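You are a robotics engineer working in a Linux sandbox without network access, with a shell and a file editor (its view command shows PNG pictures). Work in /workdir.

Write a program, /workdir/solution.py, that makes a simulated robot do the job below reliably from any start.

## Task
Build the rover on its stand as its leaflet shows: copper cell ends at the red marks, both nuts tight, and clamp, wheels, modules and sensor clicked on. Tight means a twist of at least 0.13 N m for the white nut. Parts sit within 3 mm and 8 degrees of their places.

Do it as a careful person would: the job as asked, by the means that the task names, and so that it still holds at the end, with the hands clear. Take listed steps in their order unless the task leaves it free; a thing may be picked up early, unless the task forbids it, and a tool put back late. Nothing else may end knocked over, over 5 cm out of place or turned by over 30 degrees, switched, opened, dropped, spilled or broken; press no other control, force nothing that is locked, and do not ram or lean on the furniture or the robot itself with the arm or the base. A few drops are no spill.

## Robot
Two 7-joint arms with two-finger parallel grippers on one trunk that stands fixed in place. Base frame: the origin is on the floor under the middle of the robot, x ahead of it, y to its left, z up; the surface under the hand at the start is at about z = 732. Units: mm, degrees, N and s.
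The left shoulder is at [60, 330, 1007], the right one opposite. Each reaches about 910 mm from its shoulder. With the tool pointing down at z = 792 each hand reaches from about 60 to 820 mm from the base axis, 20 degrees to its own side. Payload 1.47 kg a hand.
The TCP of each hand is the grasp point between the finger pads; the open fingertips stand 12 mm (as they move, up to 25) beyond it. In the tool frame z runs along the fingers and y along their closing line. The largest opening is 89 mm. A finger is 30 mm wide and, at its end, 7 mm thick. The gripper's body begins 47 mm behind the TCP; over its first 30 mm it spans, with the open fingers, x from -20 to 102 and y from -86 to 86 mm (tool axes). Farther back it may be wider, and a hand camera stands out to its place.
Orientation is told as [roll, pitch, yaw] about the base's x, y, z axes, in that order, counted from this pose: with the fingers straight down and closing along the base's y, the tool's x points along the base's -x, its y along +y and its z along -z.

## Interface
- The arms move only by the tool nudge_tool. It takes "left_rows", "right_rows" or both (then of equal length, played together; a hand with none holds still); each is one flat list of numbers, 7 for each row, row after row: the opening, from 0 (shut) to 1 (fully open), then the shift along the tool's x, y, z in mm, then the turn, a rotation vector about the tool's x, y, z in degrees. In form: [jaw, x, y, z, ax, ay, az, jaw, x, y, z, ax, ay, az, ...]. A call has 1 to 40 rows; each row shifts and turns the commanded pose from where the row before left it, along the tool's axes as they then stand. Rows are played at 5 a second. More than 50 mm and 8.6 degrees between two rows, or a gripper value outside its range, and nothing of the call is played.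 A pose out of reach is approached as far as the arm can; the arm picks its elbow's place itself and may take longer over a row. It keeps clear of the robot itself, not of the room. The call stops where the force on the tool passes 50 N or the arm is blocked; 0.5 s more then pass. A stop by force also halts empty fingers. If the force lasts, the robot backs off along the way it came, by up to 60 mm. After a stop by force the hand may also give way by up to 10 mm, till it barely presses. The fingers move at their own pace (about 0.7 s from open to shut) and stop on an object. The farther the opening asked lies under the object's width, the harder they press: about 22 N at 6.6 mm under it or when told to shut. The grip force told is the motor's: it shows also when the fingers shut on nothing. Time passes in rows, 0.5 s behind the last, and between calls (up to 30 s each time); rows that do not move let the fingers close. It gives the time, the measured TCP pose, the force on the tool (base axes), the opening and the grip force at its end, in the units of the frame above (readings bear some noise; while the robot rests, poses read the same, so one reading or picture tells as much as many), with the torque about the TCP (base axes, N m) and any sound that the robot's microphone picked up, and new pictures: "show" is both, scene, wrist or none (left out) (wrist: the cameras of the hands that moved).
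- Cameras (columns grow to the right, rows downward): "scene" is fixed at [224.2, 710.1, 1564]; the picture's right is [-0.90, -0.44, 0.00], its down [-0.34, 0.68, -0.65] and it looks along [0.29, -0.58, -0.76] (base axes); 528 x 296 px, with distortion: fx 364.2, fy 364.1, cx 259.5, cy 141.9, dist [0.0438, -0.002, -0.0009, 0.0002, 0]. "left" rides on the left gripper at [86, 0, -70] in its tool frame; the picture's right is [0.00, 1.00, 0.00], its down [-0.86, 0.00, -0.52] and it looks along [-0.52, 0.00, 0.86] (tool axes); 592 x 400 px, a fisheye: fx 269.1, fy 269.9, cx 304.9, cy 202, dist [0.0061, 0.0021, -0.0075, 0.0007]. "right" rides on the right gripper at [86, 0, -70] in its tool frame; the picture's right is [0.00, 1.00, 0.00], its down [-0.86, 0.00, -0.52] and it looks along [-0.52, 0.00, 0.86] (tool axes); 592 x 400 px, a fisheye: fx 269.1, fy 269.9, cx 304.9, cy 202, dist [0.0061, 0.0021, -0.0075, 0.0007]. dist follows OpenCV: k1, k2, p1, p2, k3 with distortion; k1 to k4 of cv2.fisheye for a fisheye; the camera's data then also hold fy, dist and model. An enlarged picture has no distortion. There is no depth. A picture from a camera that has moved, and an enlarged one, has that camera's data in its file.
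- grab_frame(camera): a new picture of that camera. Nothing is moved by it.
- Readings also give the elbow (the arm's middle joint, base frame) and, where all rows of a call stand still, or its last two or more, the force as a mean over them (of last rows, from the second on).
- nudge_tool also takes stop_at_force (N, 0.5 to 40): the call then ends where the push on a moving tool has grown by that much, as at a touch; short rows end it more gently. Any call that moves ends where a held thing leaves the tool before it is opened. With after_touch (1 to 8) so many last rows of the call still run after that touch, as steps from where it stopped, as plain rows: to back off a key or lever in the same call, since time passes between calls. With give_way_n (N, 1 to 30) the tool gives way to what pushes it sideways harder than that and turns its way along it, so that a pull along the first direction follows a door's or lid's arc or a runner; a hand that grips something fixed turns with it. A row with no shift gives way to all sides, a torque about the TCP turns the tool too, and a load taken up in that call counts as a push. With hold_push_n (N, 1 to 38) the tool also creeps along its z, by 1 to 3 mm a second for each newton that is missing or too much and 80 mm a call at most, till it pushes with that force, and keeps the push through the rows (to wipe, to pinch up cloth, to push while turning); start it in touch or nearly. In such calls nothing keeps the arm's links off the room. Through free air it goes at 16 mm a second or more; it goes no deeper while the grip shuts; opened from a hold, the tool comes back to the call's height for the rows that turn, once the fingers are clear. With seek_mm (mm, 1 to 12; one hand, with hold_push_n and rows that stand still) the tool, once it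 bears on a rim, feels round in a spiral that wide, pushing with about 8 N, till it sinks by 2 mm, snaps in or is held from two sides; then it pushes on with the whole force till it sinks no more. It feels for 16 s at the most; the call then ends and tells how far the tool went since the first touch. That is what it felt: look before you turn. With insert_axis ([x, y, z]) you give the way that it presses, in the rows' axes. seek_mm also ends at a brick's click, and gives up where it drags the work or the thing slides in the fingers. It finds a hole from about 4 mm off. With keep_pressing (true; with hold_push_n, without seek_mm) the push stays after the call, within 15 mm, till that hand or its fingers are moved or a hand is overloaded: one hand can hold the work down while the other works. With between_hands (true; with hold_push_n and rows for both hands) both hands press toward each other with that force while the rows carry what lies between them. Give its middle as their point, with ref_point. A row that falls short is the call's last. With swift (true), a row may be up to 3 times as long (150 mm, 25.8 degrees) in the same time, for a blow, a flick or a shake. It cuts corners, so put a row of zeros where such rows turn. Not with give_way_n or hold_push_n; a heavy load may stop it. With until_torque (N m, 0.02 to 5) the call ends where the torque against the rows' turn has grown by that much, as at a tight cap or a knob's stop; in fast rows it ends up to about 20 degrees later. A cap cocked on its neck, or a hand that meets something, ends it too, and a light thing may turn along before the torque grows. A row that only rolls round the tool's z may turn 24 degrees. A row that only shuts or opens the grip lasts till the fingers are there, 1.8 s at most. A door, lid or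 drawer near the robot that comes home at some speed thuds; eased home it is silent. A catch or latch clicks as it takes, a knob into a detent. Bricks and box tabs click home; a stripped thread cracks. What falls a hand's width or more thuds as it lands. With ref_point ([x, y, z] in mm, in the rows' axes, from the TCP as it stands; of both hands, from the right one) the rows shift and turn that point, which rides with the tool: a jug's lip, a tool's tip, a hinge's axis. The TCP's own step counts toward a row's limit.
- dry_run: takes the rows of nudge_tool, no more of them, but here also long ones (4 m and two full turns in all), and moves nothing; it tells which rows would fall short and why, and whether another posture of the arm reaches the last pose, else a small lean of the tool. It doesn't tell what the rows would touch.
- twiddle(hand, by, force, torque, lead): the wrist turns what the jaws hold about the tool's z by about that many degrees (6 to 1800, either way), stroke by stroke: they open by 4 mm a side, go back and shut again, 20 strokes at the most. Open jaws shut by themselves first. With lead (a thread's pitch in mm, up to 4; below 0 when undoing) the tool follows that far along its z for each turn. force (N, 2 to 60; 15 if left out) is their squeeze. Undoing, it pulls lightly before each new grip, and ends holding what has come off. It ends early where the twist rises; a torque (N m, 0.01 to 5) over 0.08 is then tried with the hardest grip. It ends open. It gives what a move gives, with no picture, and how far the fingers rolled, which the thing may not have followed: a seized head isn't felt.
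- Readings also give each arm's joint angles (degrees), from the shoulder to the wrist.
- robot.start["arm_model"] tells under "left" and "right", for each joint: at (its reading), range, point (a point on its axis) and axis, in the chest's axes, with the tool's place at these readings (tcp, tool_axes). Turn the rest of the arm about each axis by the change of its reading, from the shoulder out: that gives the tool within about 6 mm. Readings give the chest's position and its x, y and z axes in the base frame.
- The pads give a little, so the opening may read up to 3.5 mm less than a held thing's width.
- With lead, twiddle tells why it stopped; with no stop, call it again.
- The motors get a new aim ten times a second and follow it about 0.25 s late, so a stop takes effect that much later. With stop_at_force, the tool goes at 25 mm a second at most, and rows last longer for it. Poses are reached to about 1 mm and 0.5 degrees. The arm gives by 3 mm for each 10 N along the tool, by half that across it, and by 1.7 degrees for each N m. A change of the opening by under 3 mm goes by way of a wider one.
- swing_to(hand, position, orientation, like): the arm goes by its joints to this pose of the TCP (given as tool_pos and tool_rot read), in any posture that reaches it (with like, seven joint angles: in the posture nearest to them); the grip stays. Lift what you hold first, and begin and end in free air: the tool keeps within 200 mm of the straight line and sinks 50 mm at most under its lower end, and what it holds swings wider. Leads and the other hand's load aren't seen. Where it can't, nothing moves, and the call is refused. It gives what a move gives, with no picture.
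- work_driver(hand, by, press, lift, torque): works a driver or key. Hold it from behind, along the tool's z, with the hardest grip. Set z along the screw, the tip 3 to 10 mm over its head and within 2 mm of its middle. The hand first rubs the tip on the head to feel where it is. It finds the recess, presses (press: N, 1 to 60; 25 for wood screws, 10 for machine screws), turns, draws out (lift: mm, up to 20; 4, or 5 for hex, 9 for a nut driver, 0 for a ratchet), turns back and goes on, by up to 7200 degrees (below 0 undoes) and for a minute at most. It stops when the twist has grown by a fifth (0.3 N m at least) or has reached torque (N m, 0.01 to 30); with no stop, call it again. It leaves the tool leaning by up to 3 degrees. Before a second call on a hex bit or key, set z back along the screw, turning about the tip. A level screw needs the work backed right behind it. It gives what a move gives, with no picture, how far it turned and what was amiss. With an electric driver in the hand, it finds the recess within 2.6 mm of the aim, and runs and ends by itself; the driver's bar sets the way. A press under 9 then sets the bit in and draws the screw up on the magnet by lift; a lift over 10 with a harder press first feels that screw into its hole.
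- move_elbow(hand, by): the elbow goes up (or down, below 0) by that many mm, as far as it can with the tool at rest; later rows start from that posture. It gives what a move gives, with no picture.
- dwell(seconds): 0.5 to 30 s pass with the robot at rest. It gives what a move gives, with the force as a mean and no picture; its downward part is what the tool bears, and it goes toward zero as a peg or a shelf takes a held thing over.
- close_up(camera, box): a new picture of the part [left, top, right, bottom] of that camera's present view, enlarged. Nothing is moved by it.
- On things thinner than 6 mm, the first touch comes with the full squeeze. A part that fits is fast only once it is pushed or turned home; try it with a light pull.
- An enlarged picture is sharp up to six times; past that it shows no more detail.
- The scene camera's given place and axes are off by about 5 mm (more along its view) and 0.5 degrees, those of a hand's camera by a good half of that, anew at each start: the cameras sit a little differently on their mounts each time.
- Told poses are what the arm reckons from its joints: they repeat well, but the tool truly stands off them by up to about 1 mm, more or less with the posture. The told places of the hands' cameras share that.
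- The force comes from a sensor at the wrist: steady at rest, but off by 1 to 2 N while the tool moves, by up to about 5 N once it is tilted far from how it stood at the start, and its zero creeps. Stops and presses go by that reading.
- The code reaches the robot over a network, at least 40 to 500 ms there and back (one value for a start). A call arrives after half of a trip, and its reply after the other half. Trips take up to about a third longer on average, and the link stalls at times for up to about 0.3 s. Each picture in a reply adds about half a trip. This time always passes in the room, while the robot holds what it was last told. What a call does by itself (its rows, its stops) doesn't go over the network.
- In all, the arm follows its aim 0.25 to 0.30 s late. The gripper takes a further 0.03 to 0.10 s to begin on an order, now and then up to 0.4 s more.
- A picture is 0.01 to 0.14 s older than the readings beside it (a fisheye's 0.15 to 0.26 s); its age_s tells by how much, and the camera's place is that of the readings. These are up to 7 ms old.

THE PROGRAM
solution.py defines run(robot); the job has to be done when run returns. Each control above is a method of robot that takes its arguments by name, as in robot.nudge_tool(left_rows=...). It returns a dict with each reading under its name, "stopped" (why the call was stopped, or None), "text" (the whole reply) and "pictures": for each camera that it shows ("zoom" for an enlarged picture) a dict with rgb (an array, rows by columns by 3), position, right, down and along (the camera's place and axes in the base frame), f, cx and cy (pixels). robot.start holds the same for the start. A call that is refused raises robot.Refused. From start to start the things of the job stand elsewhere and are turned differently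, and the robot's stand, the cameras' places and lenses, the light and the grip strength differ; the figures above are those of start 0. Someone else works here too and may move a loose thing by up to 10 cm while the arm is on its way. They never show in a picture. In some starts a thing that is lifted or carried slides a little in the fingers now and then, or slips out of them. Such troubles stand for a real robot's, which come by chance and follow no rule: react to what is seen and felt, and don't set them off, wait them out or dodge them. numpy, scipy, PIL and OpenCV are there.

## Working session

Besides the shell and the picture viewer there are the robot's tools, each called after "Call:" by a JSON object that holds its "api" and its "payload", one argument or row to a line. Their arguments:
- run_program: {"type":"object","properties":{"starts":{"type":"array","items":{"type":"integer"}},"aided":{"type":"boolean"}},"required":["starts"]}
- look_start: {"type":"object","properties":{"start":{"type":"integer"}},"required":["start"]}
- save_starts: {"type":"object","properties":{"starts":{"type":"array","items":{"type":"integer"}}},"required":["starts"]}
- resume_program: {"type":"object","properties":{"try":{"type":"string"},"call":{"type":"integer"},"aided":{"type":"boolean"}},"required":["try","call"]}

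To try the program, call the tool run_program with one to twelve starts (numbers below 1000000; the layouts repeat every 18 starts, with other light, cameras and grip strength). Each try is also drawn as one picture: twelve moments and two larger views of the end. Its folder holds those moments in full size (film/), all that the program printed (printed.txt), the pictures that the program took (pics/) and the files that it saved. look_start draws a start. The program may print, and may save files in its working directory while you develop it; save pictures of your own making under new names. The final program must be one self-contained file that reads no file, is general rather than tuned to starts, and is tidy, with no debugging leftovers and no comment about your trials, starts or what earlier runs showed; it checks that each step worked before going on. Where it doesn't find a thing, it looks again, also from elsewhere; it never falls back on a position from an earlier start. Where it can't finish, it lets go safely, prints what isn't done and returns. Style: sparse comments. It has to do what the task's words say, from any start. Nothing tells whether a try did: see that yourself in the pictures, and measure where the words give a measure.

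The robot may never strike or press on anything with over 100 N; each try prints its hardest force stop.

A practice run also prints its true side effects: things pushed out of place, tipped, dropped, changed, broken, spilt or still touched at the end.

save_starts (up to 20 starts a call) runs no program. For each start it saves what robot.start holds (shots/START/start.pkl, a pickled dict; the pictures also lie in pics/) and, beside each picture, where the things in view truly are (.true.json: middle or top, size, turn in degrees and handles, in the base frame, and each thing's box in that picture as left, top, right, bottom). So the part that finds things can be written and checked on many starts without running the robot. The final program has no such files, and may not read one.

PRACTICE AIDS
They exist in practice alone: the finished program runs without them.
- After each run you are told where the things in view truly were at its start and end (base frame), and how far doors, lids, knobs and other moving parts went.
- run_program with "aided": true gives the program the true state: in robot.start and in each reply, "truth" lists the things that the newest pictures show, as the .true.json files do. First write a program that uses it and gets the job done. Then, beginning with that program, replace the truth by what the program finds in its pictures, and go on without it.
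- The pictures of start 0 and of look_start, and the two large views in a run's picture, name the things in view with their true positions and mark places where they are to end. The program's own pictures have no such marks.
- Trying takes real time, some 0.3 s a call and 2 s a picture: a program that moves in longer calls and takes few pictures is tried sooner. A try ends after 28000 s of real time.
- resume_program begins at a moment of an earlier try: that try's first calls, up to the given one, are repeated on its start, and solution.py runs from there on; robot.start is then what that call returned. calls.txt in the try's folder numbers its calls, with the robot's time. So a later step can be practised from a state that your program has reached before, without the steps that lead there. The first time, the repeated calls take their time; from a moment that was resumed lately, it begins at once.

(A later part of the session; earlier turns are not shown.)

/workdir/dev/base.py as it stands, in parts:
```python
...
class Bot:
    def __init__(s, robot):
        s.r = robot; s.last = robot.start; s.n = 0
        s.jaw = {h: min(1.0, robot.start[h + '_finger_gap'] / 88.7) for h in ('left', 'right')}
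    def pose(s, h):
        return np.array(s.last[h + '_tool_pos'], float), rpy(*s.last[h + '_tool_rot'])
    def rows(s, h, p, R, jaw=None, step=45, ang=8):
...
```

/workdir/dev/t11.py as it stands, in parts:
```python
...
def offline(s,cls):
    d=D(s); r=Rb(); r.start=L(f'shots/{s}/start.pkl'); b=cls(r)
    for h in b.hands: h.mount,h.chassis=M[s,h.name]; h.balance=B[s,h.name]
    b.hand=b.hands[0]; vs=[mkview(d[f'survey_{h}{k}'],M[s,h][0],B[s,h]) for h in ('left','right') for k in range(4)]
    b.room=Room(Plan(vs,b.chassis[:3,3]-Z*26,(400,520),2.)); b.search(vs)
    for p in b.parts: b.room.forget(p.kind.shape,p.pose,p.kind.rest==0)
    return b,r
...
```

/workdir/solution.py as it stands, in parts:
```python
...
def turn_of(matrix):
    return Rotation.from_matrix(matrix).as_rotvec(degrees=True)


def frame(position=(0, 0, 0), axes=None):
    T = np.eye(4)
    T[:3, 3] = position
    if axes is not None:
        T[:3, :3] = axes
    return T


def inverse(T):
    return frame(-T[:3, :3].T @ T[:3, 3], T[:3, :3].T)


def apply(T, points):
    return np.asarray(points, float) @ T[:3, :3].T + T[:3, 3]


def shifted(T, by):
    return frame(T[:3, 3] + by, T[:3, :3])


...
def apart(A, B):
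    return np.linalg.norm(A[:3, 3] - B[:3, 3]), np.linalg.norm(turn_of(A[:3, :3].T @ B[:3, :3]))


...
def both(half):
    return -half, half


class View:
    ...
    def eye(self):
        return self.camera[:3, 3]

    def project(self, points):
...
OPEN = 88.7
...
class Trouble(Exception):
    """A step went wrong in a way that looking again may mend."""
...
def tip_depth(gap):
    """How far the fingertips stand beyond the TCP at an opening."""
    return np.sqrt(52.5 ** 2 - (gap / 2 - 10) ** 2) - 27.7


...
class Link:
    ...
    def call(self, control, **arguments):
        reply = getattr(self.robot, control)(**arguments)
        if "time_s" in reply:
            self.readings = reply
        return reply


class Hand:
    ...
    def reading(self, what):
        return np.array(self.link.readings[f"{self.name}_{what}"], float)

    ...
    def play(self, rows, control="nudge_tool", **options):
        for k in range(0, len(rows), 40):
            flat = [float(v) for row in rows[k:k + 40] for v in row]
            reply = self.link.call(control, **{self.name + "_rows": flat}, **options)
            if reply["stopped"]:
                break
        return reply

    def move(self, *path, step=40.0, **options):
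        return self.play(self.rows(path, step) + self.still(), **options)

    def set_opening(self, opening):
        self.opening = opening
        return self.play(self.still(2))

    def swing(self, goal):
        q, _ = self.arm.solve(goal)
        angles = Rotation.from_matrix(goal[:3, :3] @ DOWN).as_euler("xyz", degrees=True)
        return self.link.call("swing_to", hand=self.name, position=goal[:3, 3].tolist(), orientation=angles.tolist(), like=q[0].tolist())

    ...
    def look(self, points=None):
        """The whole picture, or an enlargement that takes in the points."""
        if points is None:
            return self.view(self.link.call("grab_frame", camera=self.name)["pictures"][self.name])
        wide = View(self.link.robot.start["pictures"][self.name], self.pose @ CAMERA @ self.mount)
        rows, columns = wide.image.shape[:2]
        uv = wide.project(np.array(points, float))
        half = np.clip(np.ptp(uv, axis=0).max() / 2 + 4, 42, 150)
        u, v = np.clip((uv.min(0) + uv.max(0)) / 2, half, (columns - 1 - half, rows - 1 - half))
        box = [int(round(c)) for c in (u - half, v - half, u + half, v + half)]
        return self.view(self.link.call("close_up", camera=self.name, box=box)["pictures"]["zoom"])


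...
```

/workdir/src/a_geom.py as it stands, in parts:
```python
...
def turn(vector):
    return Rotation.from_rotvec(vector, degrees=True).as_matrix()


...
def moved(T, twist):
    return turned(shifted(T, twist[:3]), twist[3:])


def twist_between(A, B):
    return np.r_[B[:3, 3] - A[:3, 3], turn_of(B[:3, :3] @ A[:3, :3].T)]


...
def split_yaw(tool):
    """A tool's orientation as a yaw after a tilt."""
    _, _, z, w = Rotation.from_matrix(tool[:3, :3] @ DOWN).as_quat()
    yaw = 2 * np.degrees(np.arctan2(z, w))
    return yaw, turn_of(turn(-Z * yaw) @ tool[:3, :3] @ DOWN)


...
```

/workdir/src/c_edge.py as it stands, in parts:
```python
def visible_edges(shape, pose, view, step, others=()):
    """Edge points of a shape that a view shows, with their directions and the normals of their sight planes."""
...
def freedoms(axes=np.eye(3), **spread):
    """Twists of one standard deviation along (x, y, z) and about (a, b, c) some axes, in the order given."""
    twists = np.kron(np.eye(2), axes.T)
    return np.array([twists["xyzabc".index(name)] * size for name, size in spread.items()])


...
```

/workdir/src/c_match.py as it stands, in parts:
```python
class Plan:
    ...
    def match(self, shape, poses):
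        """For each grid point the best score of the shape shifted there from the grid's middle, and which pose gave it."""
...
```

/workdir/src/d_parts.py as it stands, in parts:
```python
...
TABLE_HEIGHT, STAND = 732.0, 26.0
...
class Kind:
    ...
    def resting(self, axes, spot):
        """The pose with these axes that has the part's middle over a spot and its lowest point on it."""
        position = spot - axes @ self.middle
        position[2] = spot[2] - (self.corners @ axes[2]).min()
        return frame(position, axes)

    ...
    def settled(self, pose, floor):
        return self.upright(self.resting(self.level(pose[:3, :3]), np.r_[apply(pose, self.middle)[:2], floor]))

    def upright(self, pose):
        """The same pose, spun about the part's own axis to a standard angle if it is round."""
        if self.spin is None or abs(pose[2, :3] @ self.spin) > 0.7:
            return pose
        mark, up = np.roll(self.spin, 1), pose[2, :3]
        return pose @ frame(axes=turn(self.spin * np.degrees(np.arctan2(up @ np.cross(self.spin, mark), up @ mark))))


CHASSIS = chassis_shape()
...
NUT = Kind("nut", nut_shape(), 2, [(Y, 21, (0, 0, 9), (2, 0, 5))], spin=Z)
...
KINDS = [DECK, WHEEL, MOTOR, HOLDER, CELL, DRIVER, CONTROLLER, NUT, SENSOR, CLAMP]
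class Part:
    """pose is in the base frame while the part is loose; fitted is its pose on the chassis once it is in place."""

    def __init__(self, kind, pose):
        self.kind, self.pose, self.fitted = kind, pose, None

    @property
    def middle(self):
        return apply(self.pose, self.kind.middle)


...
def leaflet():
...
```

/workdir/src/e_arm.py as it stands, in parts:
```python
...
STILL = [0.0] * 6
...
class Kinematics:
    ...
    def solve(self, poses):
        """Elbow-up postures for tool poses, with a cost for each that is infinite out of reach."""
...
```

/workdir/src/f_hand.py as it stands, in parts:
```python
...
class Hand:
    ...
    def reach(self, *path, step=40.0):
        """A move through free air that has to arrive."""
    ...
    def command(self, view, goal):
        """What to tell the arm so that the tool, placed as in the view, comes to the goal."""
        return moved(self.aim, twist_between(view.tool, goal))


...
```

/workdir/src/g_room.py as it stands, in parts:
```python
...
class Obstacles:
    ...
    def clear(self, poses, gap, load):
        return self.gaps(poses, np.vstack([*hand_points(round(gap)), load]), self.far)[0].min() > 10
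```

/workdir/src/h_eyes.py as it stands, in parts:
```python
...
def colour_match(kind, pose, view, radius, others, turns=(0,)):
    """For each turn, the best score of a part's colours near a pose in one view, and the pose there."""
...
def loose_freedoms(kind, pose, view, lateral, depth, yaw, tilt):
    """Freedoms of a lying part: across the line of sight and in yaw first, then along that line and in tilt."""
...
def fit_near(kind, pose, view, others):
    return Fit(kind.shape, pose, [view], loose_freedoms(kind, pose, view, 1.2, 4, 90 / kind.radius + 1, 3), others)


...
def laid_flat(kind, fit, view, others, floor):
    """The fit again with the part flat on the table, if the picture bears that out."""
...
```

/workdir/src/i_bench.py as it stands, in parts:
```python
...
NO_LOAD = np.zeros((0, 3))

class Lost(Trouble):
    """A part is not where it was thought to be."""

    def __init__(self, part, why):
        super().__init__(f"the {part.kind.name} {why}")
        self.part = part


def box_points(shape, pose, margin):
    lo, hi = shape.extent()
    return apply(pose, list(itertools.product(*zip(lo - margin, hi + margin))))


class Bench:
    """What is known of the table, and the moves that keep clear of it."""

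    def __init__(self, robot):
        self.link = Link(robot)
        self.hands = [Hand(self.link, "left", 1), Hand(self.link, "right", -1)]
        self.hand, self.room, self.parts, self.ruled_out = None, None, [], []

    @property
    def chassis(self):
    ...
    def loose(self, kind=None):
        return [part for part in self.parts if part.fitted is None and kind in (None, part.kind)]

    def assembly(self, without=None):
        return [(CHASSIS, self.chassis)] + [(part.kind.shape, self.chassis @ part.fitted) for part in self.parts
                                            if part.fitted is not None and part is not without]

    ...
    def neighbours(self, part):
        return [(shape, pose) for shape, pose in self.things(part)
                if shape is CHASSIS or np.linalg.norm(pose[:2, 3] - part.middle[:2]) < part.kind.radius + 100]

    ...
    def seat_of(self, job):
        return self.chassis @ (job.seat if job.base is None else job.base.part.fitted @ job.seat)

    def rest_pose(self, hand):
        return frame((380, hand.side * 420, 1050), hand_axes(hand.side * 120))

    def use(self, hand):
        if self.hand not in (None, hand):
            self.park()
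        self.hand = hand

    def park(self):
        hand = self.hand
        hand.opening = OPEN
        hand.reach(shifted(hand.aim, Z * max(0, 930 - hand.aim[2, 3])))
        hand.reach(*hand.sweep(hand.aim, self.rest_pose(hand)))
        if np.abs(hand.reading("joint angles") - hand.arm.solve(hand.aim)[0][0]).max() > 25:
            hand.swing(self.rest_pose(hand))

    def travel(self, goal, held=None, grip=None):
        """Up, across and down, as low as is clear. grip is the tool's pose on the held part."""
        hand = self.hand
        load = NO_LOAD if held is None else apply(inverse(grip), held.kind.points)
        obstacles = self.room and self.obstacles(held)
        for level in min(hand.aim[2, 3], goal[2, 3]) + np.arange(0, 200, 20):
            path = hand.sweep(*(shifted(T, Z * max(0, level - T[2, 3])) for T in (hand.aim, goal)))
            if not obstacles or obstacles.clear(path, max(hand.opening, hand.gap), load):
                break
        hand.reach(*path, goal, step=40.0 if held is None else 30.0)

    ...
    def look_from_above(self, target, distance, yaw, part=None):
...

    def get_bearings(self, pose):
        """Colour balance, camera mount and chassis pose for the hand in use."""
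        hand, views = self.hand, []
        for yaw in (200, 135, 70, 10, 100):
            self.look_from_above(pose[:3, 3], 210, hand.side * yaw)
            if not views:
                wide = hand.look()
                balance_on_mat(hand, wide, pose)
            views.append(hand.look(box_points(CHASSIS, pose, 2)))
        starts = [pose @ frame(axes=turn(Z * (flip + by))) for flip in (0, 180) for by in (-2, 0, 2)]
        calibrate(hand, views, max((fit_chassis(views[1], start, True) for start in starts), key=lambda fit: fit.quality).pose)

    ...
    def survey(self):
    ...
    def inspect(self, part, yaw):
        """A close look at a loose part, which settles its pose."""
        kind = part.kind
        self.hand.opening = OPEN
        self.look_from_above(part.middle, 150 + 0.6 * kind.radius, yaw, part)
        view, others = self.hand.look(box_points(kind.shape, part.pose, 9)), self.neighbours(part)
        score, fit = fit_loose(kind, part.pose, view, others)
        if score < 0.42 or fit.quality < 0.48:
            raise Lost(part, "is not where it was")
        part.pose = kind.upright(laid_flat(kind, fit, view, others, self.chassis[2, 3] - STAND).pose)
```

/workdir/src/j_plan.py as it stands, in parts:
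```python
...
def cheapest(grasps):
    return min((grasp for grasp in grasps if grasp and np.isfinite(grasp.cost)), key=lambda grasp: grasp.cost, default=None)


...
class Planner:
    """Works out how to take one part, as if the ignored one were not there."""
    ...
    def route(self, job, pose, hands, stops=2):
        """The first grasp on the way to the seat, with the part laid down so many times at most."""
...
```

```bash
cd /workdir; cat > src/k_work.py <<'EOF'


# ---------------------------------------------------------------- handling parts

class Handler(Bench):
    """Takes, carries and fits parts. grip is the tool's pose on the held part."""

    def hover(self, part, tool, width):
        top = apply(part.pose, part.kind.corners)[:, 2].max()
        tips = apply(tool, [(x, 0, tip_depth(width)) for x in both(15)])[:, 2].min()
        return max(38.0, top - tips + 14)

    def pick(self, part, grasp):
        hand, kind, others = self.hand, part.kind, self.neighbours(part)
        rise = Z * self.hover(part, grasp.pose @ grasp.grip, grasp.width)
        hand.opening = grasp.opening
        self.travel(shifted(grasp.pose @ grasp.grip, rise))
        view = hand.look(box_points(kind.shape, grasp.pose, 7))
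        part.pose = self.confirm(part, grasp.pose, view, others)
        tool = part.pose @ grasp.grip
        aim = hand.command(view, tool)
        hand.move(shifted(aim, rise - 8 * Z))
        if hand.move(shifted(aim, 4 * Z), *(shifted(aim, z * Z) for z in (2, 0)), stop_at_force=5)["stopped"]:
            raise Trouble(f"the fingers met something beside the {kind.name}")
        offset = (inverse(tool) @ hand.pose)[:3, 3] * (1, 0, 1)
        hand.set_opening(max(grasp.width - 10, 0))
        if not grasp.width - 4.5 < hand.gap < grasp.width + 2:
            hand.set_opening(grasp.opening)
            raise Trouble(f"the fingers did not close on the {kind.name}")
        self.held, self.grip, self.width = part, grasp.grip @ frame(offset), grasp.width
        hand.reach(shifted(aim, 4 * Z), shifted(aim, rise), step=15)
        self.check_hold()

    def confirm(self, part, pose, view, others):
        """The pose of an inspected part as it shows from the hand that is about to take it."""
        kind = part.kind
        if colour_match(kind, pose, view, 4, others)[0][0] < 0.3:
            raise Lost(part, "has gone")
        fit = fit_near(kind, pose, view, others)
        if fit.quality < 0.42:
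            raise Trouble(f"the {kind.name} has shifted")
        fit = Fit(kind.shape, fit.pose, [view, part.view], loose_freedoms(kind, fit.pose, view, 1, 3, 1, 2), others, search=False)
        return laid_flat(kind, fit, view, others, self.chassis[2, 3] - STAND).pose

    def check_hold(self):
        if self.hand.gap < max(self.width - 5, 3):
            part, self.held = self.held, None
            raise Lost(part, "slipped out of the fingers")

    def sight_held(self, view):
        """Corrects the grip from a picture of the held part."""
        kind, best = self.held.kind, None
        pivot = shifted(view.tool, view.tool[:3, 2] * (tip_depth(self.width) - 3))
        for scale in (1, 3):
            pose = view.tool @ inverse(self.grip)
            free = freedoms(view.tool[:3, :3], x=scale, z=0.7 * scale, b=2.5 * scale, y=0.3, a=0.7, c=0.7)
            if kind.spin is not None:
                axis = pose[:3, :3] @ kind.spin
                free[:, 3:] -= np.outer(free[:, 3:] @ axis, axis)
            free[:, :3] += np.radians(np.cross(free[:, 3:], (pose - pivot)[:3, 3]))
            fit = Fit(kind.shape, pose, [view], free)
            if best is None or fit.quality > best.quality + 0.05:
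                best = fit
        if best.quality < 0.4:
            raise Trouble(f"the {kind.name} sits askew in the fingers")
        self.grip = inverse(best.pose) @ view.tool
        return best.pose

    def let_go(self, opening, rise):
        hand = self.hand
        self.held.pose, self.held = hand.pose @ inverse(self.grip), None
        hand.set_opening(min(opening, OPEN))
        hand.reach(shifted(hand.aim, 5 * Z), shifted(hand.aim, rise * Z), step=12)

    def put_down(self, goal):
        hand, part, kind = self.hand, self.held, self.held.kind
        floor = self.chassis[2, 3] - STAND
        self.travel(shifted(goal @ self.grip, 25 * Z))
        self.check_hold()
        view = hand.look(box_points(kind.shape, hand.pose @ inverse(self.grip), 6))
        self.sight_held(view)
        part.pose = kind.resting(goal[:3, :3], np.r_[apply(goal, kind.middle)[:2], floor])
        aim = hand.command(view, part.pose @ self.grip)
        rise = self.hover(part, aim, self.width)
        hand.move(shifted(aim, 12 * Z))
        hand.move(*(shifted(aim, z * Z) for z in (3, 2, 1, 0, -0.6)), stop_at_force=3)
        self.let_go(self.width + 10, rise)
        part.pose = kind.settled(part.pose, floor)

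    def line_up(self, goal, way):
        """Brings the tool to a pose, always from the same side, as the joints stick a little."""
        hand = self.hand
        for attempt in range(4):
            error = twist_between(hand.pose, goal)
            if attempt and np.linalg.norm(np.cross(error[:3], way)) < 0.2 and np.linalg.norm(error[3:]) < 0.25:
                return
            aim = moved(hand.aim, error)
            hand.move(shifted(aim, -3 * way), aim, step=4)

    def base_fit(self, job, view):
        """The job's seat as a view shows it."""
        base = job.base and job.base.part
        shape, pose = (base.kind.shape, self.chassis @ base.fitted) if base else (CHASSIS, self.chassis)
        others = self.assembly(base)[1:]
        fit = Fit(shape, pose, [view], freedoms(x=0.6, y=0.6, c=0.3, z=0.15), others)
        return (fit.pose if fit.quality > 0.35 else pose) @ job.seat

    def bring_to_seat(self, job):
        """Lines the held part up just short of its seat. Gives the tool's pose with the part seated, and the way there."""
        hand, kind = self.hand, job.kind
        seat, way = self.seat_of(job), self.chassis[:3, :3] @ job.way
        back = -way * (job.depth + 3)
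        self.travel(shifted(seat @ self.grip, back + 4 * Z))
        self.check_hold()
        view = hand.look([*box_points(kind.shape, hand.pose @ inverse(self.grip), 3), *box_points(kind.shape, seat, 25)])
        view.covers.append((kind.shape, self.sight_held(view)))
        goal = shifted(self.base_fit(job, view) @ self.grip, -job.drop * way)
        self.line_up(shifted(goal, back + job.drop * way), way)
        return goal, way

    def attach(self, job):
        hand = self.hand
        goal, way = self.bring_to_seat(job)

        def short():
            return (goal - hand.pose)[:3, 3] @ way

        def press(force, **options):
            hand.play([STILL] * 6, hold_push_n=force, insert_axis=(way @ hand.aim[:3, :3]).tolist(), **options)

        hand.move(shifted(hand.aim, way * (short() + 0.7 * (job.drop == 0))), step=1.3, stop_at_force=5)
        if job.kind is NUT:
            return self.tighten(job, goal)
        if short() > job.depth - job.drop - 2.5:
            press(10, seek_mm=3)
        if job.clicks:
            press(20)
        left = short()
        self.let_go(self.width + 5, 45)
        return left

    def tighten(self, job, goal):
        hand = self.hand
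        for _ in range(5):
            reply = self.link.call("twiddle", hand=hand.name, by=1080, force=15, torque=0.2, lead=0.8)
            hand.aim = hand.pose
            if reply["stopped"]:
                break
        left = (hand.pose - goal)[2, 3]
        self.let_go(self.width + 8, 45)
        return left

    def verify(self, job, part):
        kind, seat = job.kind, self.seat_of(job)
        view = self.hand.look(box_points(kind.shape, seat, 20))
        axes = self.chassis[:3, :3]
        free = freedoms(axes, x=0.5, y=0.5, z=0.5, a=2, b=2, c=1)
        free = np.vstack([np.r_[axes @ job.way * 2.5, 0, 0, 0], free])
        fit = Fit(kind.shape, seat, [view], free, self.assembly())
        return fit


class Builder(Handler):
    def choose(self, job):
        """The part to take for a job and its grasp, or else a part in the way and the grasp that moves it aside."""
        parts = self.loose(job.kind)
        if not parts:
            raise Missing(f"no {job.kind.name} was found")
        found = [(part, Planner(self, part).route(job, part.pose, self.hands)) for part in parts]
        best = cheapest(grasp for _, grasp in found)
        if best is None:
            raise Trouble(f"the {job.kind.name} cannot be taken where it lies")
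        return next(pair for pair in found if pair[1] is best)

    def fit_part(self, job):
        part, grasp = self.choose(job)
        for _ in range(5):
            self.use(grasp.hand)
            self.inspect(part, split_yaw(grasp.pose @ grasp.grip)[0] + 40 * grasp.hand.side)
            planner = Planner(self, part)
            grasp = planner.route(job, part.pose, [self.hand]) or planner.route(job, part.pose, self.hands)
            if grasp is None:
                raise Trouble(f"the {job.kind.name} cannot be taken where it lies")
            if grasp.hand is not self.hand:
                continue
            self.pick(part, grasp)
            if grasp.goal is None:
                self.attach(job)
                self.verify(job, part)
                job.part, part.fitted = part, inverse(self.chassis) @ self.seat_of(job)
                return
            self.put_down(grasp.goal)
        raise Trouble(f"the {job.kind.name} would not lie as needed")
EOF
python3 - <<'EOF'
p='/workdir/src/i_bench.py'; s=open(p).read()
s=s.replace('''class Lost(Trouble):''','''class Missing(Trouble):
    """A part that is needed has not been seen."""


class Lost(Missing):''')
s=s.replace('''[], []

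    @property
    def chassis''','''[], []
        self.held, self.grip, self.width = None, None, 0.0

    @property
    def chassis''')
s=s.replace('''    def travel(self, goal, held=None, grip=None):
        """Up, across and down, as low as is clear. grip is the tool's pose on the held part."""
        hand = self.hand
        load = NO_LOAD if held is None else apply(inverse(grip), held.kind.points)''','''    def travel(self, goal):
        """Up, across and down, as low as is clear."""
        hand, held = self.hand, self.held
        load = NO_LOAD if held is None else apply(inverse(self.grip), held.kind.points)''')
s=s.replace('''        part.pose = kind.upright(laid_flat(kind, fit, view, others, self.chassis[2, 3] - STAND).pose)''','''        part.pose, part.view = kind.upright(laid_flat(kind, fit, view, others, self.chassis[2, 3] - STAND).pose), view''')
s=s.replace('"""What is known of the table, and the moves that keep clear of it."""','"""What is known of the table, and the moves that keep clear of it. grip is the tool\'s pose on the held part."""')
open(p,'w').write(s)
p='/workdir/src/d_parts.py'; s=open(p).read()
s=s.replace("self.kind, self.pose, self.fitted = kind, pose, None","self.kind, self.pose, self.fitted, self.view = kind, pose, None, None")
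open(p,'w').write(s)
EOF
cat > dev/wrap.py <<'EOF'

# ======== DEV ONLY ========
import os, time, pickle, re, traceback
np.set_printoptions(precision=2,suppress=True,linewidth=200)
_LOG=open('log.txt','w'); _S={'t':0,'n':0,'calls':0,'pics':0}
def log(*a): print('%6.1f'%_S['t'],*a,file=_LOG,flush=True)
def _draw(view,items,name,step=0.8,size=560):
    im=(255*np.clip(view.image/np.percentile(view.image,99.5),0,1)**0.7).astype(np.uint8)[:,:,::-1].copy()
    for k,(s,T) in enumerate(items):
        p,t,n=visible_edges(s,T,view,step,[it for j,it in enumerate(items) if j!=k])
        for u,v in view.project(p): cv2.circle(im,(int(round(u*16)),int(round(v*16))),10,(0,255,0),-1,cv2.LINE_AA,4)
    _S['n']+=1; cv2.putText(im,'%d %s'%(_S['n'],name),(3,18),0,0.6,(0,255,255),2)
    cv2.imwrite('v%03d.jpg'%_S['n'],im,[cv2.IMWRITE_JPEG_QUALITY,88]); return 'v%03d'%_S['n']
def _keep(view,**more):
    pickle.dump(dict(lens=view.lens,rgb=view.rgb,camera=view.camera,tool=view.tool,gap=view.gap,balance=view.balance,**more),open('v%03d.pkl'%_S['n'],'wb'))
def _wrap(cls,name):
    old=getattr(cls,name)
    def deco(f): setattr(cls,name,lambda self,*a,**k: f(old,self,*a,**k))
    return deco
def _names(things):
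    nm={id(k.shape):k.name for k in KINDS}
    return [(nm.get(id(s),'chassis'),T) for s,T in things]
@_wrap(Hand,'view')
def _(old,self,picture):
    v=old(self,picture); v.rgb=picture['rgb']; v.gap=self.gap; v.balance=self.balance; return v
@_wrap(Link,'call')
def _(old,self,control,**k):
    r=old(self,control,**k); _S['calls']+=1; _S['t']=r.get('time_s',_S['t'])
    o={a:b for a,b in k.items() if not a.endswith('_rows') and a not in('position','orientation','like','box','camera')}
    if control not in('close_up','grab_frame'):
        h='left' if 'left_rows' in k or k.get('hand')=='left' else 'right'
        extra=[l for l in r['text'].split('\n') if not re.match(r'(left_|right_|chest|time_s)',l) and l.strip()]
        if o or r['stopped'] or VERBOSE: log('   #%d'%_S['calls'],control[:5],o,np.array(r[h+'_tool_pos']),'F',np.array(r[h+'_force']),'gap',r[h+'_finger_gap'],'|',' / '.join(extra)[:400])
    return r
def _rel(A,B):
    D=inverse(A)@B; return np.r_[D[:3,3],turn_of(D[:3,:3])]
_F=[]; _fit=Fit.__init__
def _finit(self,*a,**k): _fit(self,*a,**k); _F.append(self); del _F[:-6]
Fit.__init__=_finit
def _qs(n): return [round(float(f.quality),2) for f in _F[-n:]]
@_wrap(Bench,'get_bearings')
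def _(old,self,pose):
    old(self,pose); h=self.hand; log('bearings',h.name,'mount',_rel(np.eye(4),h.mount),'chassis',h.chassis[:3,3],turn_of(h.chassis[:3,:3]),h.balance)
@_wrap(Bench,'search')
def _(old,self,*a,**k):
    n=list(self.parts); r=old(self,*a,**k); log('search',[(p.kind.name,*p.middle.round().astype(int).tolist()) for p in self.parts if p not in n]); return r
@_wrap(Bench,'inspect')
def _(old,self,part,*a):
    before=part.pose; look=self.hand.look; seen=[]
    self.hand.look=lambda *a: seen.append(look(*a)) or seen[-1]
    try: old(self,part,*a)
    finally:
        del self.hand.look
        if seen: log('inspect',part.kind.name,part.middle,'up',part.pose[2,:3],'moved',np.round(apart(before,part.pose),1),_qs(2),_draw(seen[-1],[(part.kind.shape,part.pose)],'inspect')); _keep(seen[-1],kind=part.kind.name,pose=before,others=_names(self.neighbours(part)))
@_wrap(Handler,'confirm')
def _(old,self,part,pose,view,others):
    new=pose
    try: new=old(self,part,pose,view,others); return new
    finally: log('confirm',_rel(pose,new),_qs(3),_draw(view,[(part.kind.shape,new)],'confirm')); _keep(view,kind=part.kind.name,pose=pose,others=_names(others))
@_wrap(Handler,'pick')
def _(old,self,part,g):
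    lean=lambda T:round(np.degrees(np.arctan2(T[2,0],-T[2,2])))
    log('PICK #%d'%_S['calls'],part.kind.name,g.hand.name,'cost %.1f w %.0f open %.0f lean'%(g.cost,g.width,g.opening),lean(g.pose@g.grip),'' if g.goal is None else ('to',lean(g.goal@g.grip),g.goal[:3,3].round()))
    old(self,part,g); log('  picked gap',self.hand.gap,'force',self.hand.reading('grasp_force'))
@_wrap(Handler,'sight_held')
def _(old,self,view):
    g=self.grip; kind=self.held.kind
    try: return old(self,view)
    finally: log('held',_rel(g,self.grip),_qs(2),_draw(view,[(kind.shape,view.tool@inverse(self.grip))],'held')); _keep(view,kind=kind.name,pose=view.tool@inverse(g),others=_names(self.assembly()))
@_wrap(Handler,'base_fit')
def _(old,self,job,view):
    seat=old(self,job,view); base=seat@inverse(job.seat)
    log('base',_rel(self.seat_of(job)@inverse(job.seat),base),_qs(1),_draw(view,[(job.base.kind.shape if job.base else CHASSIS,base)],'base')); return seat
@_wrap(Handler,'line_up')
def _(old,self,goal,way):
    c=_S['calls']; old(self,goal,way); log('lined',twist_between(self.hand.pose,goal),_S['calls']-c,'goal',goal[:3,3])
@_wrap(Handler,'attach')
def _(old,self,job):
    r=old(self,job); log('attached',r); return r
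@_wrap(Handler,'verify')
def _(old,self,job,part):
    look=self.hand.look; seen=[]
    self.hand.look=lambda *a: seen.append(look(*a)) or seen[-1]
    try: return old(self,job,part)
    finally:
        del self.hand.look; f=_F[-1]; C=inverse(self.chassis)
        log('verify',twist_between(C@self.seat_of(job),C@f.pose),_qs(1),_draw(seen[-1],[(part.kind.shape,f.pose)],'verify')); _keep(seen[-1],kind=part.kind.name,pose=self.seat_of(job),others=_names(self.assembly()))
EOF
cat > dev/main1.py <<'EOF'
VERBOSE=False
def run(robot):
    b=Builder(robot); jobs=leaflet(); log(os.getcwd(),list(robot.start))
    b.survey()
    key=(int(round(b.chassis[0,3]/50)*50),int(round(b.chassis[1,3]/50)*50))
    sel={(600,-50):range(0,5),(500,-50):range(5,10),(500,0):range(10,16)}.get(key,range(16))
    for k in sel:
        job=jobs[k]; log('=====',job.name,'#%d'%_S['calls'],'cpu %.0f'%time.process_time())
        for attempt in range(2):
            try: b.fit_part(job); break
            except Trouble as e:
                log('TROUBLE',e); print(job.name,e)
                if b.held: b.let_go(b.width+8,40)
                else: b.hand.aim=b.hand.pose; b.hand.move(shifted(b.hand.aim,50*Z))
    b.park(); print('done',_S,time.process_time())
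EOF
cat > dev/mk.sh <<'EOF'
#!/bin/bash
# mk.sh [main] : dev build; no argument: final build
cd /workdir; if [ -z "$1" ]; then cat src/*.py > solution.py; else cat src/*.py dev/wrap.py dev/$1.py > solution.py; fi; python3 -m py_compile solution.py && wc -l solution.py
EOF
chmod +x dev/mk.sh; cp solution.py dev/collect_last.py; dev/mk.sh main1; python3 -m pyflakes solution.py 2>/dev/null | head
```

```text
1687 solution.py
```

```bash
cd /workdir; cat >> dev/wrap.py <<'EOF'
def _known():
    k={n:v for n,v in globals().items() if isinstance(v,(Kind,Shape)) or (isinstance(v,type) and v.__module__==Bench.__module__)}
    k.update({'shape '+x.name:x.shape for x in KINDS}); return k
def save_state(b,jobs,name):
    ids={id(v):n for n,v in _known().items()}; ids[id(b.link.robot)]='robot'
    class P(pickle.Pickler):
        def persistent_id(self,o): return 'none' if isinstance(o,View) else ids.get(id(o))
    r=b.link.readings; b.link.readings={k:v for k,v in r.items() if k!='pictures'}
    import gzip
    with gzip.open('state_%s.gz'%name,'wb',1) as f: P(f).dump((b,[j.part for j in jobs],dict(_S)))
    b.link.readings=r
def load_state(robot,path,jobs):
    import gzip
    k=_known(); k['robot']=robot; k['none']=None
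    class U(pickle.Unpickler):
        def persistent_load(self,n): return k[n]
    b,parts,s=U(gzip.open(path,'rb')).load(); _S.update(s)
    for j,p in zip(jobs,parts): j.part=p
    return b
EOF
python3 - <<'EOF'
p='/workdir/dev/main1.py'; s=open(p).read()
s=s.replace("job=jobs[k]; log","save_state(b,jobs,_S['calls']); job=jobs[k]; log")
open(p,'w').write(s)
EOF
dev/mk.sh main1
cat > dev/t13.py <<'EOF'
__name__='x'; exec(open('/workdir/dev/t11.py').read())
b,r=offline(17,Builder); os.chdir('/tmp'); exec(open('/workdir/dev/wrap.py').read()); jobs=leaflet()
save_state(b,jobs,'a'); c=load_state(r,'/tmp/state_a.gz',jobs); print(os.path.getsize('/tmp/state_a.gz'),c.parts[0].kind is DECK,c.choose(jobs[0])[1].cost)
EOF
python3 dev/t13.py
```

```text
1706 solution.py
576596 True 4.2350546506825495
```

Call:
{"api": "run_program", "payload": {
  "starts": [8,17,3]
}}

```text
start 8: the program crashed; ended at 15 s after 4 calls; force stops 0; side effects: none; picture: runs/008_start8/film.png
truly, at the start (base frame, mm): gear motor middle [724.0, 160.0, 749.0], turned -177.0 degrees; gear motor middle [704.0, 211.0, 749.0], turned 9.0 degrees; battery holder middle [457.0, -5.0, 739.0], turned -30.0 degrees; dry cell middle [471.0, -77.0, 744.0], turned -90.0 degrees; dry cell middle [423.0, -102.0, 739.0], turned 114.0 degrees; dry cell middle [471.0, -153.0, 744.0], turned -90.0 degrees; dry cell middle [471.0, -193.0, 744.0], turned -90.0 degrees; deck board middle [742.0, 44.0, 744.0], turned -96.0 degrees; motor clamp middle [644.0, 102.0, 736.0], turned -173.0 degrees; rover wheel middle [473.0, 176.0, 740.0], turned -97.0 degrees; rover wheel middle [570.0, 193.0, 740.0], turned 136.0 degrees; white nut middle [542.0, -248.0, 739.0], turned 39.0 degrees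; white nut middle [454.0, -253.0, 739.0], turned -43.0 degrees; driver module middle [643.0, -191.0, 742.0], turned 74.0 degrees; controller module middle [658.0, -263.0, 739.0], turned -145.0 degrees; range sensor middle [708.0, -199.0, 746.0], turned -20.0 degrees
truly, at the end (base frame, mm): gear motor middle [724.0, 160.0, 749.0], turned -177.0 degrees; gear motor middle [704.0, 211.0, 749.0], turned 9.0 degrees; battery holder middle [457.0, -5.0, 739.0], turned -30.0 degrees; dry cell middle [471.0, -77.0, 744.0], turned -90.0 degrees; dry cell middle [423.0, -102.0, 739.0], turned 114.0 degrees; dry cell middle [471.0, -153.0, 744.0], turned -90.0 degrees; dry cell middle [471.0, -193.0, 744.0], turned -90.0 degrees; deck board middle [742.0, 44.0, 744.0], turned -96.0 degrees; motor clamp middle [644.0, 102.0, 736.0], turned -173.0 degrees; rover wheel middle [473.0, 176.0, 740.0], turned -97.0 degrees; rover wheel middle [570.0, 193.0, 740.0], turned 136.0 degrees; white nut middle [542.0, -248.0, 739.0], turned 39.0 degrees; white nut middle [454.0, -253.0, 739.0], turned -43.0 degrees; driver module middle [643.0, -191.0, 742.0], turned 74.0 degrees; controller module middle [658.0, -263.0, 739.0], turned -145.0 degrees; range sensor middle [708.0, -199.0, 746.0], turned -20.0 degrees
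Traceback (most recent call last):
  File "solution.py", line 1695, in run
    b.survey()
    ~~~~~~~~^^
  File "solution.py", line 1204, in survey
    self.get_bearings(pose)
    ~~~~~~~~~~~~~~~~~^^^^^^
  File "solution.py", line 1603, in <lambda>
    def deco(f): setattr(cls,name,lambda self,*a,**k: f(old,self,*a,**k))
                                                      ~^^^^^^^^^^^^^^^^^
  File "solution.py", line 1628, in _
    old(self,pose); h=self.hand; log('bearings',h.name,'mount',_rel(np.eye(4),h.mount),'chassis',h.chassis[:3,3],turn_of(h.chassis[:3,:3]),h.balance)
    ~~~^^^^^^^^^^^
  File "solution.py", line 1183, in get_bearings
    self.look_from_above(pose[:3, 3], 210, hand.side * yaw)
    ~~~~~~~~~~~~~~~~~~~~^^^^^^^^^^^^^^^^^^^^^^^^^^^^^^^^^^^
  File "solution.py", line 1154, in look_from_above
    self.travel(poses[cost.argmin()])
    ~~~~~~~~~~~^^^^^^^^^^^^^^^^^^^^^^
  File "solution.py", line 1132, in travel
    hand.reach(*path, goal, step=40.0 if held is None else 30.0)
    ~~~~~~~~~~^^^^^^^^^^^^^^^^^^^^^^^^^^^^^^^^^^^^^^^^^^^^^^^^^^
  File "solution.py", line 794, in reach
    raise Trouble(f"the {self.name} hand did not arrive ({stopped})")
<run_path>.Trouble: the right hand did not arrive (None)

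start 17: the program crashed; ended at 12 s after 4 calls; force stops 0; side effects: none; picture: runs/008_start17/film.png
truly, at the start (base frame, mm): gear motor middle [600.0, 69.0, 749.0], turned 37.0 degrees; gear motor middle [574.0, 148.0, 749.0], turned -73.0 degrees; battery holder middle [348.0, 27.0, 739.0], turned -83.0 degrees; dry cell middle [391.0, -56.0, 743.0], turned 131.0 degrees; dry cell middle [309.0, -173.0, 739.0], turned -46.0 degrees; dry cell middle [371.0, -153.0, 744.0], turned -90.0 degrees; dry cell middle [371.0, -193.0, 744.0], turned -90.0 degrees; deck board middle [616.0, -150.0, 743.0], turned -80.0 degrees; motor clamp middle [455.0, 109.0, 736.0], turned 109.0 degrees; rover wheel middle [398.0, 190.0, 740.0], turned 150.0 degrees; rover wheel middle [500.0, 178.0, 740.0], turned 5.0 degrees; white nut middle [343.0, -312.0, 739.0], turned 151.0 degrees; white nut middle [488.0, -294.0, 739.0], turned -101.0 degrees; driver module middle [431.0, -216.0, 742.0], turned 91.0 degrees; controller module middle [576.0, -274.0, 739.0], turned -1.0 degrees; range sensor middle [487.0, -213.0, 746.0], turned -80.0 degrees
truly, at the end (base frame, mm): gear motor middle [600.0, 69.0, 749.0], turned 37.0 degrees; gear motor middle [574.0, 148.0, 749.0], turned -73.0 degrees; battery holder middle [348.0, 27.0, 739.0], turned -83.0 degrees; dry cell middle [391.0, -56.0, 743.0], turned 131.0 degrees; dry cell middle [309.0, -173.0, 739.0], turned -46.0 degrees; dry cell middle [371.0, -153.0, 744.0], turned -90.0 degrees; dry cell middle [371.0, -193.0, 744.0], turned -90.0 degrees; deck board middle [616.0, -150.0, 743.0], turned -80.0 degrees; motor clamp middle [455.0, 109.0, 736.0], turned 109.0 degrees; rover wheel middle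 [398.0, 190.0, 740.0], turned 150.0 degrees; rover wheel middle [500.0, 178.0, 740.0], turned 5.0 degrees; white nut middle [343.0, -312.0, 739.0], turned 151.0 degrees; white nut middle [488.0, -294.0, 739.0], turned -101.0 degrees; driver module middle [431.0, -216.0, 742.0], turned 91.0 degrees; controller module middle [576.0, -274.0, 739.0], turned -1.0 degrees; range sensor middle [487.0, -213.0, 746.0], turned -80.0 degrees
Traceback (most recent call last):
  File "solution.py", line 1695, in run
    b.survey()
    ~~~~~~~~^^
  File "solution.py", line 1204, in survey
    self.get_bearings(pose)
    ~~~~~~~~~~~~~~~~~^^^^^^
  File "solution.py", line 1603, in <lambda>
    def deco(f): setattr(cls,name,lambda self,*a,**k: f(old,self,*a,**k))
                                                      ~^^^^^^^^^^^^^^^^^
  File "solution.py", line 1628, in _
    old(self,pose); h=self.hand; log('bearings',h.name,'mount',_rel(np.eye(4),h.mount),'chassis',h.chassis[:3,3],turn_of(h.chassis[:3,:3]),h.balance)
    ~~~^^^^^^^^^^^
  File "solution.py", line 1183, in get_bearings
    self.look_from_above(pose[:3, 3], 210, hand.side * yaw)
    ~~~~~~~~~~~~~~~~~~~~^^^^^^^^^^^^^^^^^^^^^^^^^^^^^^^^^^^
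  File "solution.py", line 1154, in look_from_above
    self.travel(poses[cost.argmin()])
    ~~~~~~~~~~~^^^^^^^^^^^^^^^^^^^^^^
  File "solution.py", line 1132, in travel
    hand.reach(*path, goal, step=40.0 if held is None else 30.0)
    ~~~~~~~~~~^^^^^^^^^^^^^^^^^^^^^^^^^^^^^^^^^^^^^^^^^^^^^^^^^^
  File "solution.py", line 794, in reach
    raise Trouble(f"the {self.name} hand did not arrive ({stopped})")
<run_path>.Trouble: the right hand did not arrive (None)

start 3: the program crashed; ended at 14 s after 4 calls; force stops 0; side effects: none; picture: runs/008_start3/film.png
truly, at the start (base frame, mm): gear motor middle [551.0, 219.0, 749.0], turned -123.0 degrees; gear motor middle [582.0, 131.0, 749.0], turned 154.0 degrees; battery holder middle [395.0, 62.0, 739.0], turned 124.0 degrees; dry cell middle [321.0, -18.0, 739.0], turned 92.0 degrees; dry cell middle [385.0, -30.0, 746.0], turned -160.0 degrees; dry cell middle [360.0, -83.0, 744.0], turned -109.0 degrees; dry cell middle [367.0, -153.0, 745.0], turned 17.0 degrees; deck board middle [640.0, -17.0, 747.0], turned -96.0 degrees; motor clamp middle [410.0, 143.0, 736.0], turned -101.0 degrees; rover wheel middle [344.0, 246.0, 740.0], turned -19.0 degrees; rover wheel middle [463.0, 216.0, 740.0], turned -129.0 degrees; white nut middle [441.0, -189.0, 739.0], turned 87.0 degrees; white nut middle [482.0, -274.0, 739.0], turned -117.0 degrees; driver module middle [507.0, -146.0, 742.0], turned -157.0 degrees; controller module middle [494.0, -230.0, 739.0], turned 94.0 degrees; range sensor middle [548.0, -198.0, 746.0], turned 8.0 degrees
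truly, at the end (base frame, mm): gear motor middle [551.0, 219.0, 749.0], turned -123.0 degrees; gear motor middle [582.0, 131.0, 749.0], turned 154.0 degrees; battery holder middle [395.0, 62.0, 739.0], turned 124.0 degrees; dry cell middle [321.0, -18.0, 739.0], turned 92.0 degrees; dry cell middle [385.0, -30.0, 746.0], turned -160.0 degrees; dry cell middle [360.0, -83.0, 744.0], turned -109.0 degrees; dry cell middle [367.0, -153.0, 745.0], turned 17.0 degrees; deck board middle [640.0, -17.0, 747.0], turned -96.0 degrees; motor clamp middle [410.0, 143.0, 736.0], turned -101.0 degrees; rover wheel middle [344.0, 246.0, 740.0], turned -19.0 degrees; rover wheel middle [463.0, 216.0, 740.0], turned -129.0 degrees; white nut middle [441.0, -189.0, 739.0], turned 87.0 degrees; white nut middle [482.0, -274.0, 739.0], turned -117.0 degrees; driver module middle [507.0, -146.0, 742.0], turned -157.0 degrees; controller module middle [494.0, -230.0, 739.0], turned 94.0 degrees; range sensor middle [548.0, -198.0, 746.0], turned 8.0 degrees
Traceback (most recent call last):
  File "solution.py", line 1695, in run
    b.survey()
    ~~~~~~~~^^
  File "solution.py", line 1204, in survey
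    self.get_bearings(pose)
    ~~~~~~~~~~~~~~~~~^^^^^^
  File "solution.py", line 1603, in <lambda>
    def deco(f): setattr(cls,name,lambda self,*a,**k: f(old,self,*a,**k))
                                                      ~^^^^^^^^^^^^^^^^^
  File "solution.py", line 1628, in _
    old(self,pose); h=self.hand; log('bearings',h.name,'mount',_rel(np.eye(4),h.mount),'chassis',h.chassis[:3,3],turn_of(h.chassis[:3,:3]),h.balance)
    ~~~^^^^^^^^^^^
  File "solution.py", line 1183, in get_bearings
    self.look_from_above(pose[:3, 3], 210, hand.side * yaw)
    ~~~~~~~~~~~~~~~~~~~~^^^^^^^^^^^^^^^^^^^^^^^^^^^^^^^^^^^
  File "solution.py", line 1154, in look_from_above
    self.travel(poses[cost.argmin()])
    ~~~~~~~~~~~^^^^^^^^^^^^^^^^^^^^^^
  File "solution.py", line 1132, in travel
    hand.reach(*path, goal, step=40.0 if held is None else 30.0)
    ~~~~~~~~~~^^^^^^^^^^^^^^^^^^^^^^^^^^^^^^^^^^^^^^^^^^^^^^^^^^
  File "solution.py", line 794, in reach
    raise Trouble(f"the {self.name} hand did not arrive ({stopped})")
<run_path>.Trouble: the right hand did not arrive (None)
```

```bash
cd /workdir; ls runs/008_start3; cut -c1-700 runs/008_start3/calls.txt; cat runs/008_start3/log.txt | cut -c1-600; grep -n "swing\|rest\|yaw" dev/collect1.py | head -20
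```

```text
calls.txt
film
film.png
log.txt
pics
printed.txt
solution.py
1 2.3 s swing_to
2 5.0 s swing_to
3 12.3 s nudge_tool
4 13.9 s nudge_tool
   0.0 /workdir/runs/008_start3 ['stopped', 'text', 'time_s', 'left_tool_pos', 'left_tool_rot', 'left_force', 'left_ft_torque', 'left_finger_gap', 'left_grasp_force', 'left_joint angles', 'left_elbow', 'right_tool_pos', 'right_tool_rot', 'right_force', 'right_ft_torque', 'right_finger_gap', 'right_grasp_force', 'right_joint angles', 'right_elbow', 'chest position', 'chest axes', 'pictures', 'arm_model']
   2.3    #1 swing {'hand': 'left'} [ 379.6  419.9 1049.7] F [-0.2 -0.3  0.1] gap 88.9 | 
   5.0    #2 swing {'hand': 'right'} [ 379.6 -420.2 1049.4] F [ 0.2 -0.2 -0.1] gap 88.9 | 
22:    R.swing(park[R])
24:        for k, (dx, dy, yaw) in enumerate([(-110, 240, 150), (90, 240, 150), (90, 70, 150), (-110, 70, 150)]):
25:            T = aim(np.array([C[0] + dx, C[1] + sg * dy, 732]), sg * yaw + (30 * sg if dx < 0 else 0), 12, 320)
27:                h.swing(T) if k == 0 else h.move(T)
30:        for k, (yaw, lean) in enumerate([(200, 10), (130, 0), (70, -10), (10, -15), (80, 20)]):
31:            T = aim(C, sg * yaw, lean, 210)
41:            for k, (yaw, lean) in enumerate([(150, 0), (100, -8)] if c[0] < 700 else [(180, 25), (140, 15)]):
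42:                T = aim(c, sg * yaw, lean, 200)
63:        h.swing(park[h])
```

```bash
cd /workdir; cat > dev/t14.py <<'EOF'
__name__='x'; exec(open('/workdir/dev/t11.py').read())
b,r=offline(3,Builder); b.room=None; h=b.hand=b.hands[1]
print(h.arm.low,h.arm.high)
h.aim=b.rest_pose(h); q=h.arm.solve(h.aim); print(q); b.link.readings['right_joint angles']=q[0][0]
def reach(*path,step): 
    for T in path[::3]+path[-1:]: print(T[:3,3],split_yaw(T),*h.arm.solve(T))
    rows=h.rows(path,step); T=h.aim
    for r in rows: T=T@frame(r[:3],turn(r[3:]))
    print(len(rows),apart(T,path[-1]))
h.reach=reach
b.look_from_above(np.array([500,0,758.]),210,-200)
EOF
python3 dev/t14.py
```

```text
[-175. -116. -175.   -3. -175.  -95. -175.] [175. 118. 175. 181. 175. 178. 175.]
(array([[-15.72, -28.73,  -0.02, 130.21,  -0.01,  78.51, -75.71]]), array([0.]))
[ 380. -420. 1050.] (np.float64(240.00000000000003), array([ 0.,  0., -0.])) [[-15.72 -28.73  -0.02 130.21  -0.01  78.51 -75.71]] [0.]
[ 391.18 -387.46 1035.6 ] (np.float64(262.1052631578947), array([0., 0., 0.])) [[ -9.85 -27.98  -0.01 132.01  -0.01  75.96 -91.94]] [0.]
[ 402.36 -354.93 1021.19] (np.float64(-75.78947368421056), array([ 0.,  0., -0.])) [[  -4.16  -26.38   -0.01  133.17   -0.01   73.21 -108.37]] [0.]
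[ 413.54 -322.39 1006.79] (np.float64(-53.6842105263158), array([0., 0., 0.])) [[   1.24  -23.98   -0.01  133.66   -0.     70.32 -125.07]] [0.]
[ 424.72 -289.85  992.38] (np.float64(-31.578947368421083), array([ 0.,  0., -0.])) [[   6.29  -20.85   -0.01  133.46   -0.     67.38 -142.12]] [0.14]
[ 435.9  -257.31  977.98] (np.float64(-9.473684210526319), array([0., 0., 0.])) [[  10.95  -17.06   -0.01  132.58   -0.     64.48 -159.57]] [1.3]
[ 447.08 -224.78  963.58] (np.float64(12.631578947368395), array([0., 0., 0.])) [[  65.11  -18.76  -45.85  130.59  -14.94   63.52 -165.  ]] [1.67]
[ 458.25 -192.24  949.17] (np.float64(34.736842105263165), array([ 0.,  0., -0.])) [[ 19.09  -8.01  -0.01 128.73  -0.    59.27 164.36]] [1.62]
[ 469.43 -159.7   934.77] (np.float64(56.84210526315788), array([ 0.,  0., -0.])) [[ 22.59  -2.93  -0.01 125.77  -0.    57.16 145.76]] [0.38]
[ 480.61 -127.17  920.36] (np.float64(78.94736842105264), array([0., 0., 0.])) [[ 25.75   2.38  -0.01 122.14  -0.    55.47 126.81]] [0.]
[491.79 -94.63 905.96] (np.float64(101.05263157894736), array([0., 0., 0.])) [[ 28.6    7.9   -0.01 117.83  -0.    54.26 107.55]] [0.]
[502.97 -62.09 891.56] (np.float64(123.15789473684202), array([0., 0., 0.])) [[ 31.16  13.59  -0.01 112.83   0.    53.58  88.01]] [0.]
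[514.15 -29.55 877.15] (np.float64(145.26315789473688), array([0., 0., 0.])) [[ 33.48  19.45  -0.01 107.11   0.    53.44  68.22]] [0.]
[521.6   -7.86 867.55] (np.float64(160.00000000000003), array([ 0.,  0., -0.])) [[ 34.91  23.47  -0.01 102.85   0.    53.68  54.91]] [0.]
[521.6   -7.86 867.55] (np.float64(160.00000000000003), array([ 0.,  0., -0.])) [[ 34.91  23.47  -0.01 102.85   0.    53.68  54.91]] [0.]
40 (np.float64(1.0658141036401503e-14), np.float64(1.2361533170788767e-14))
```

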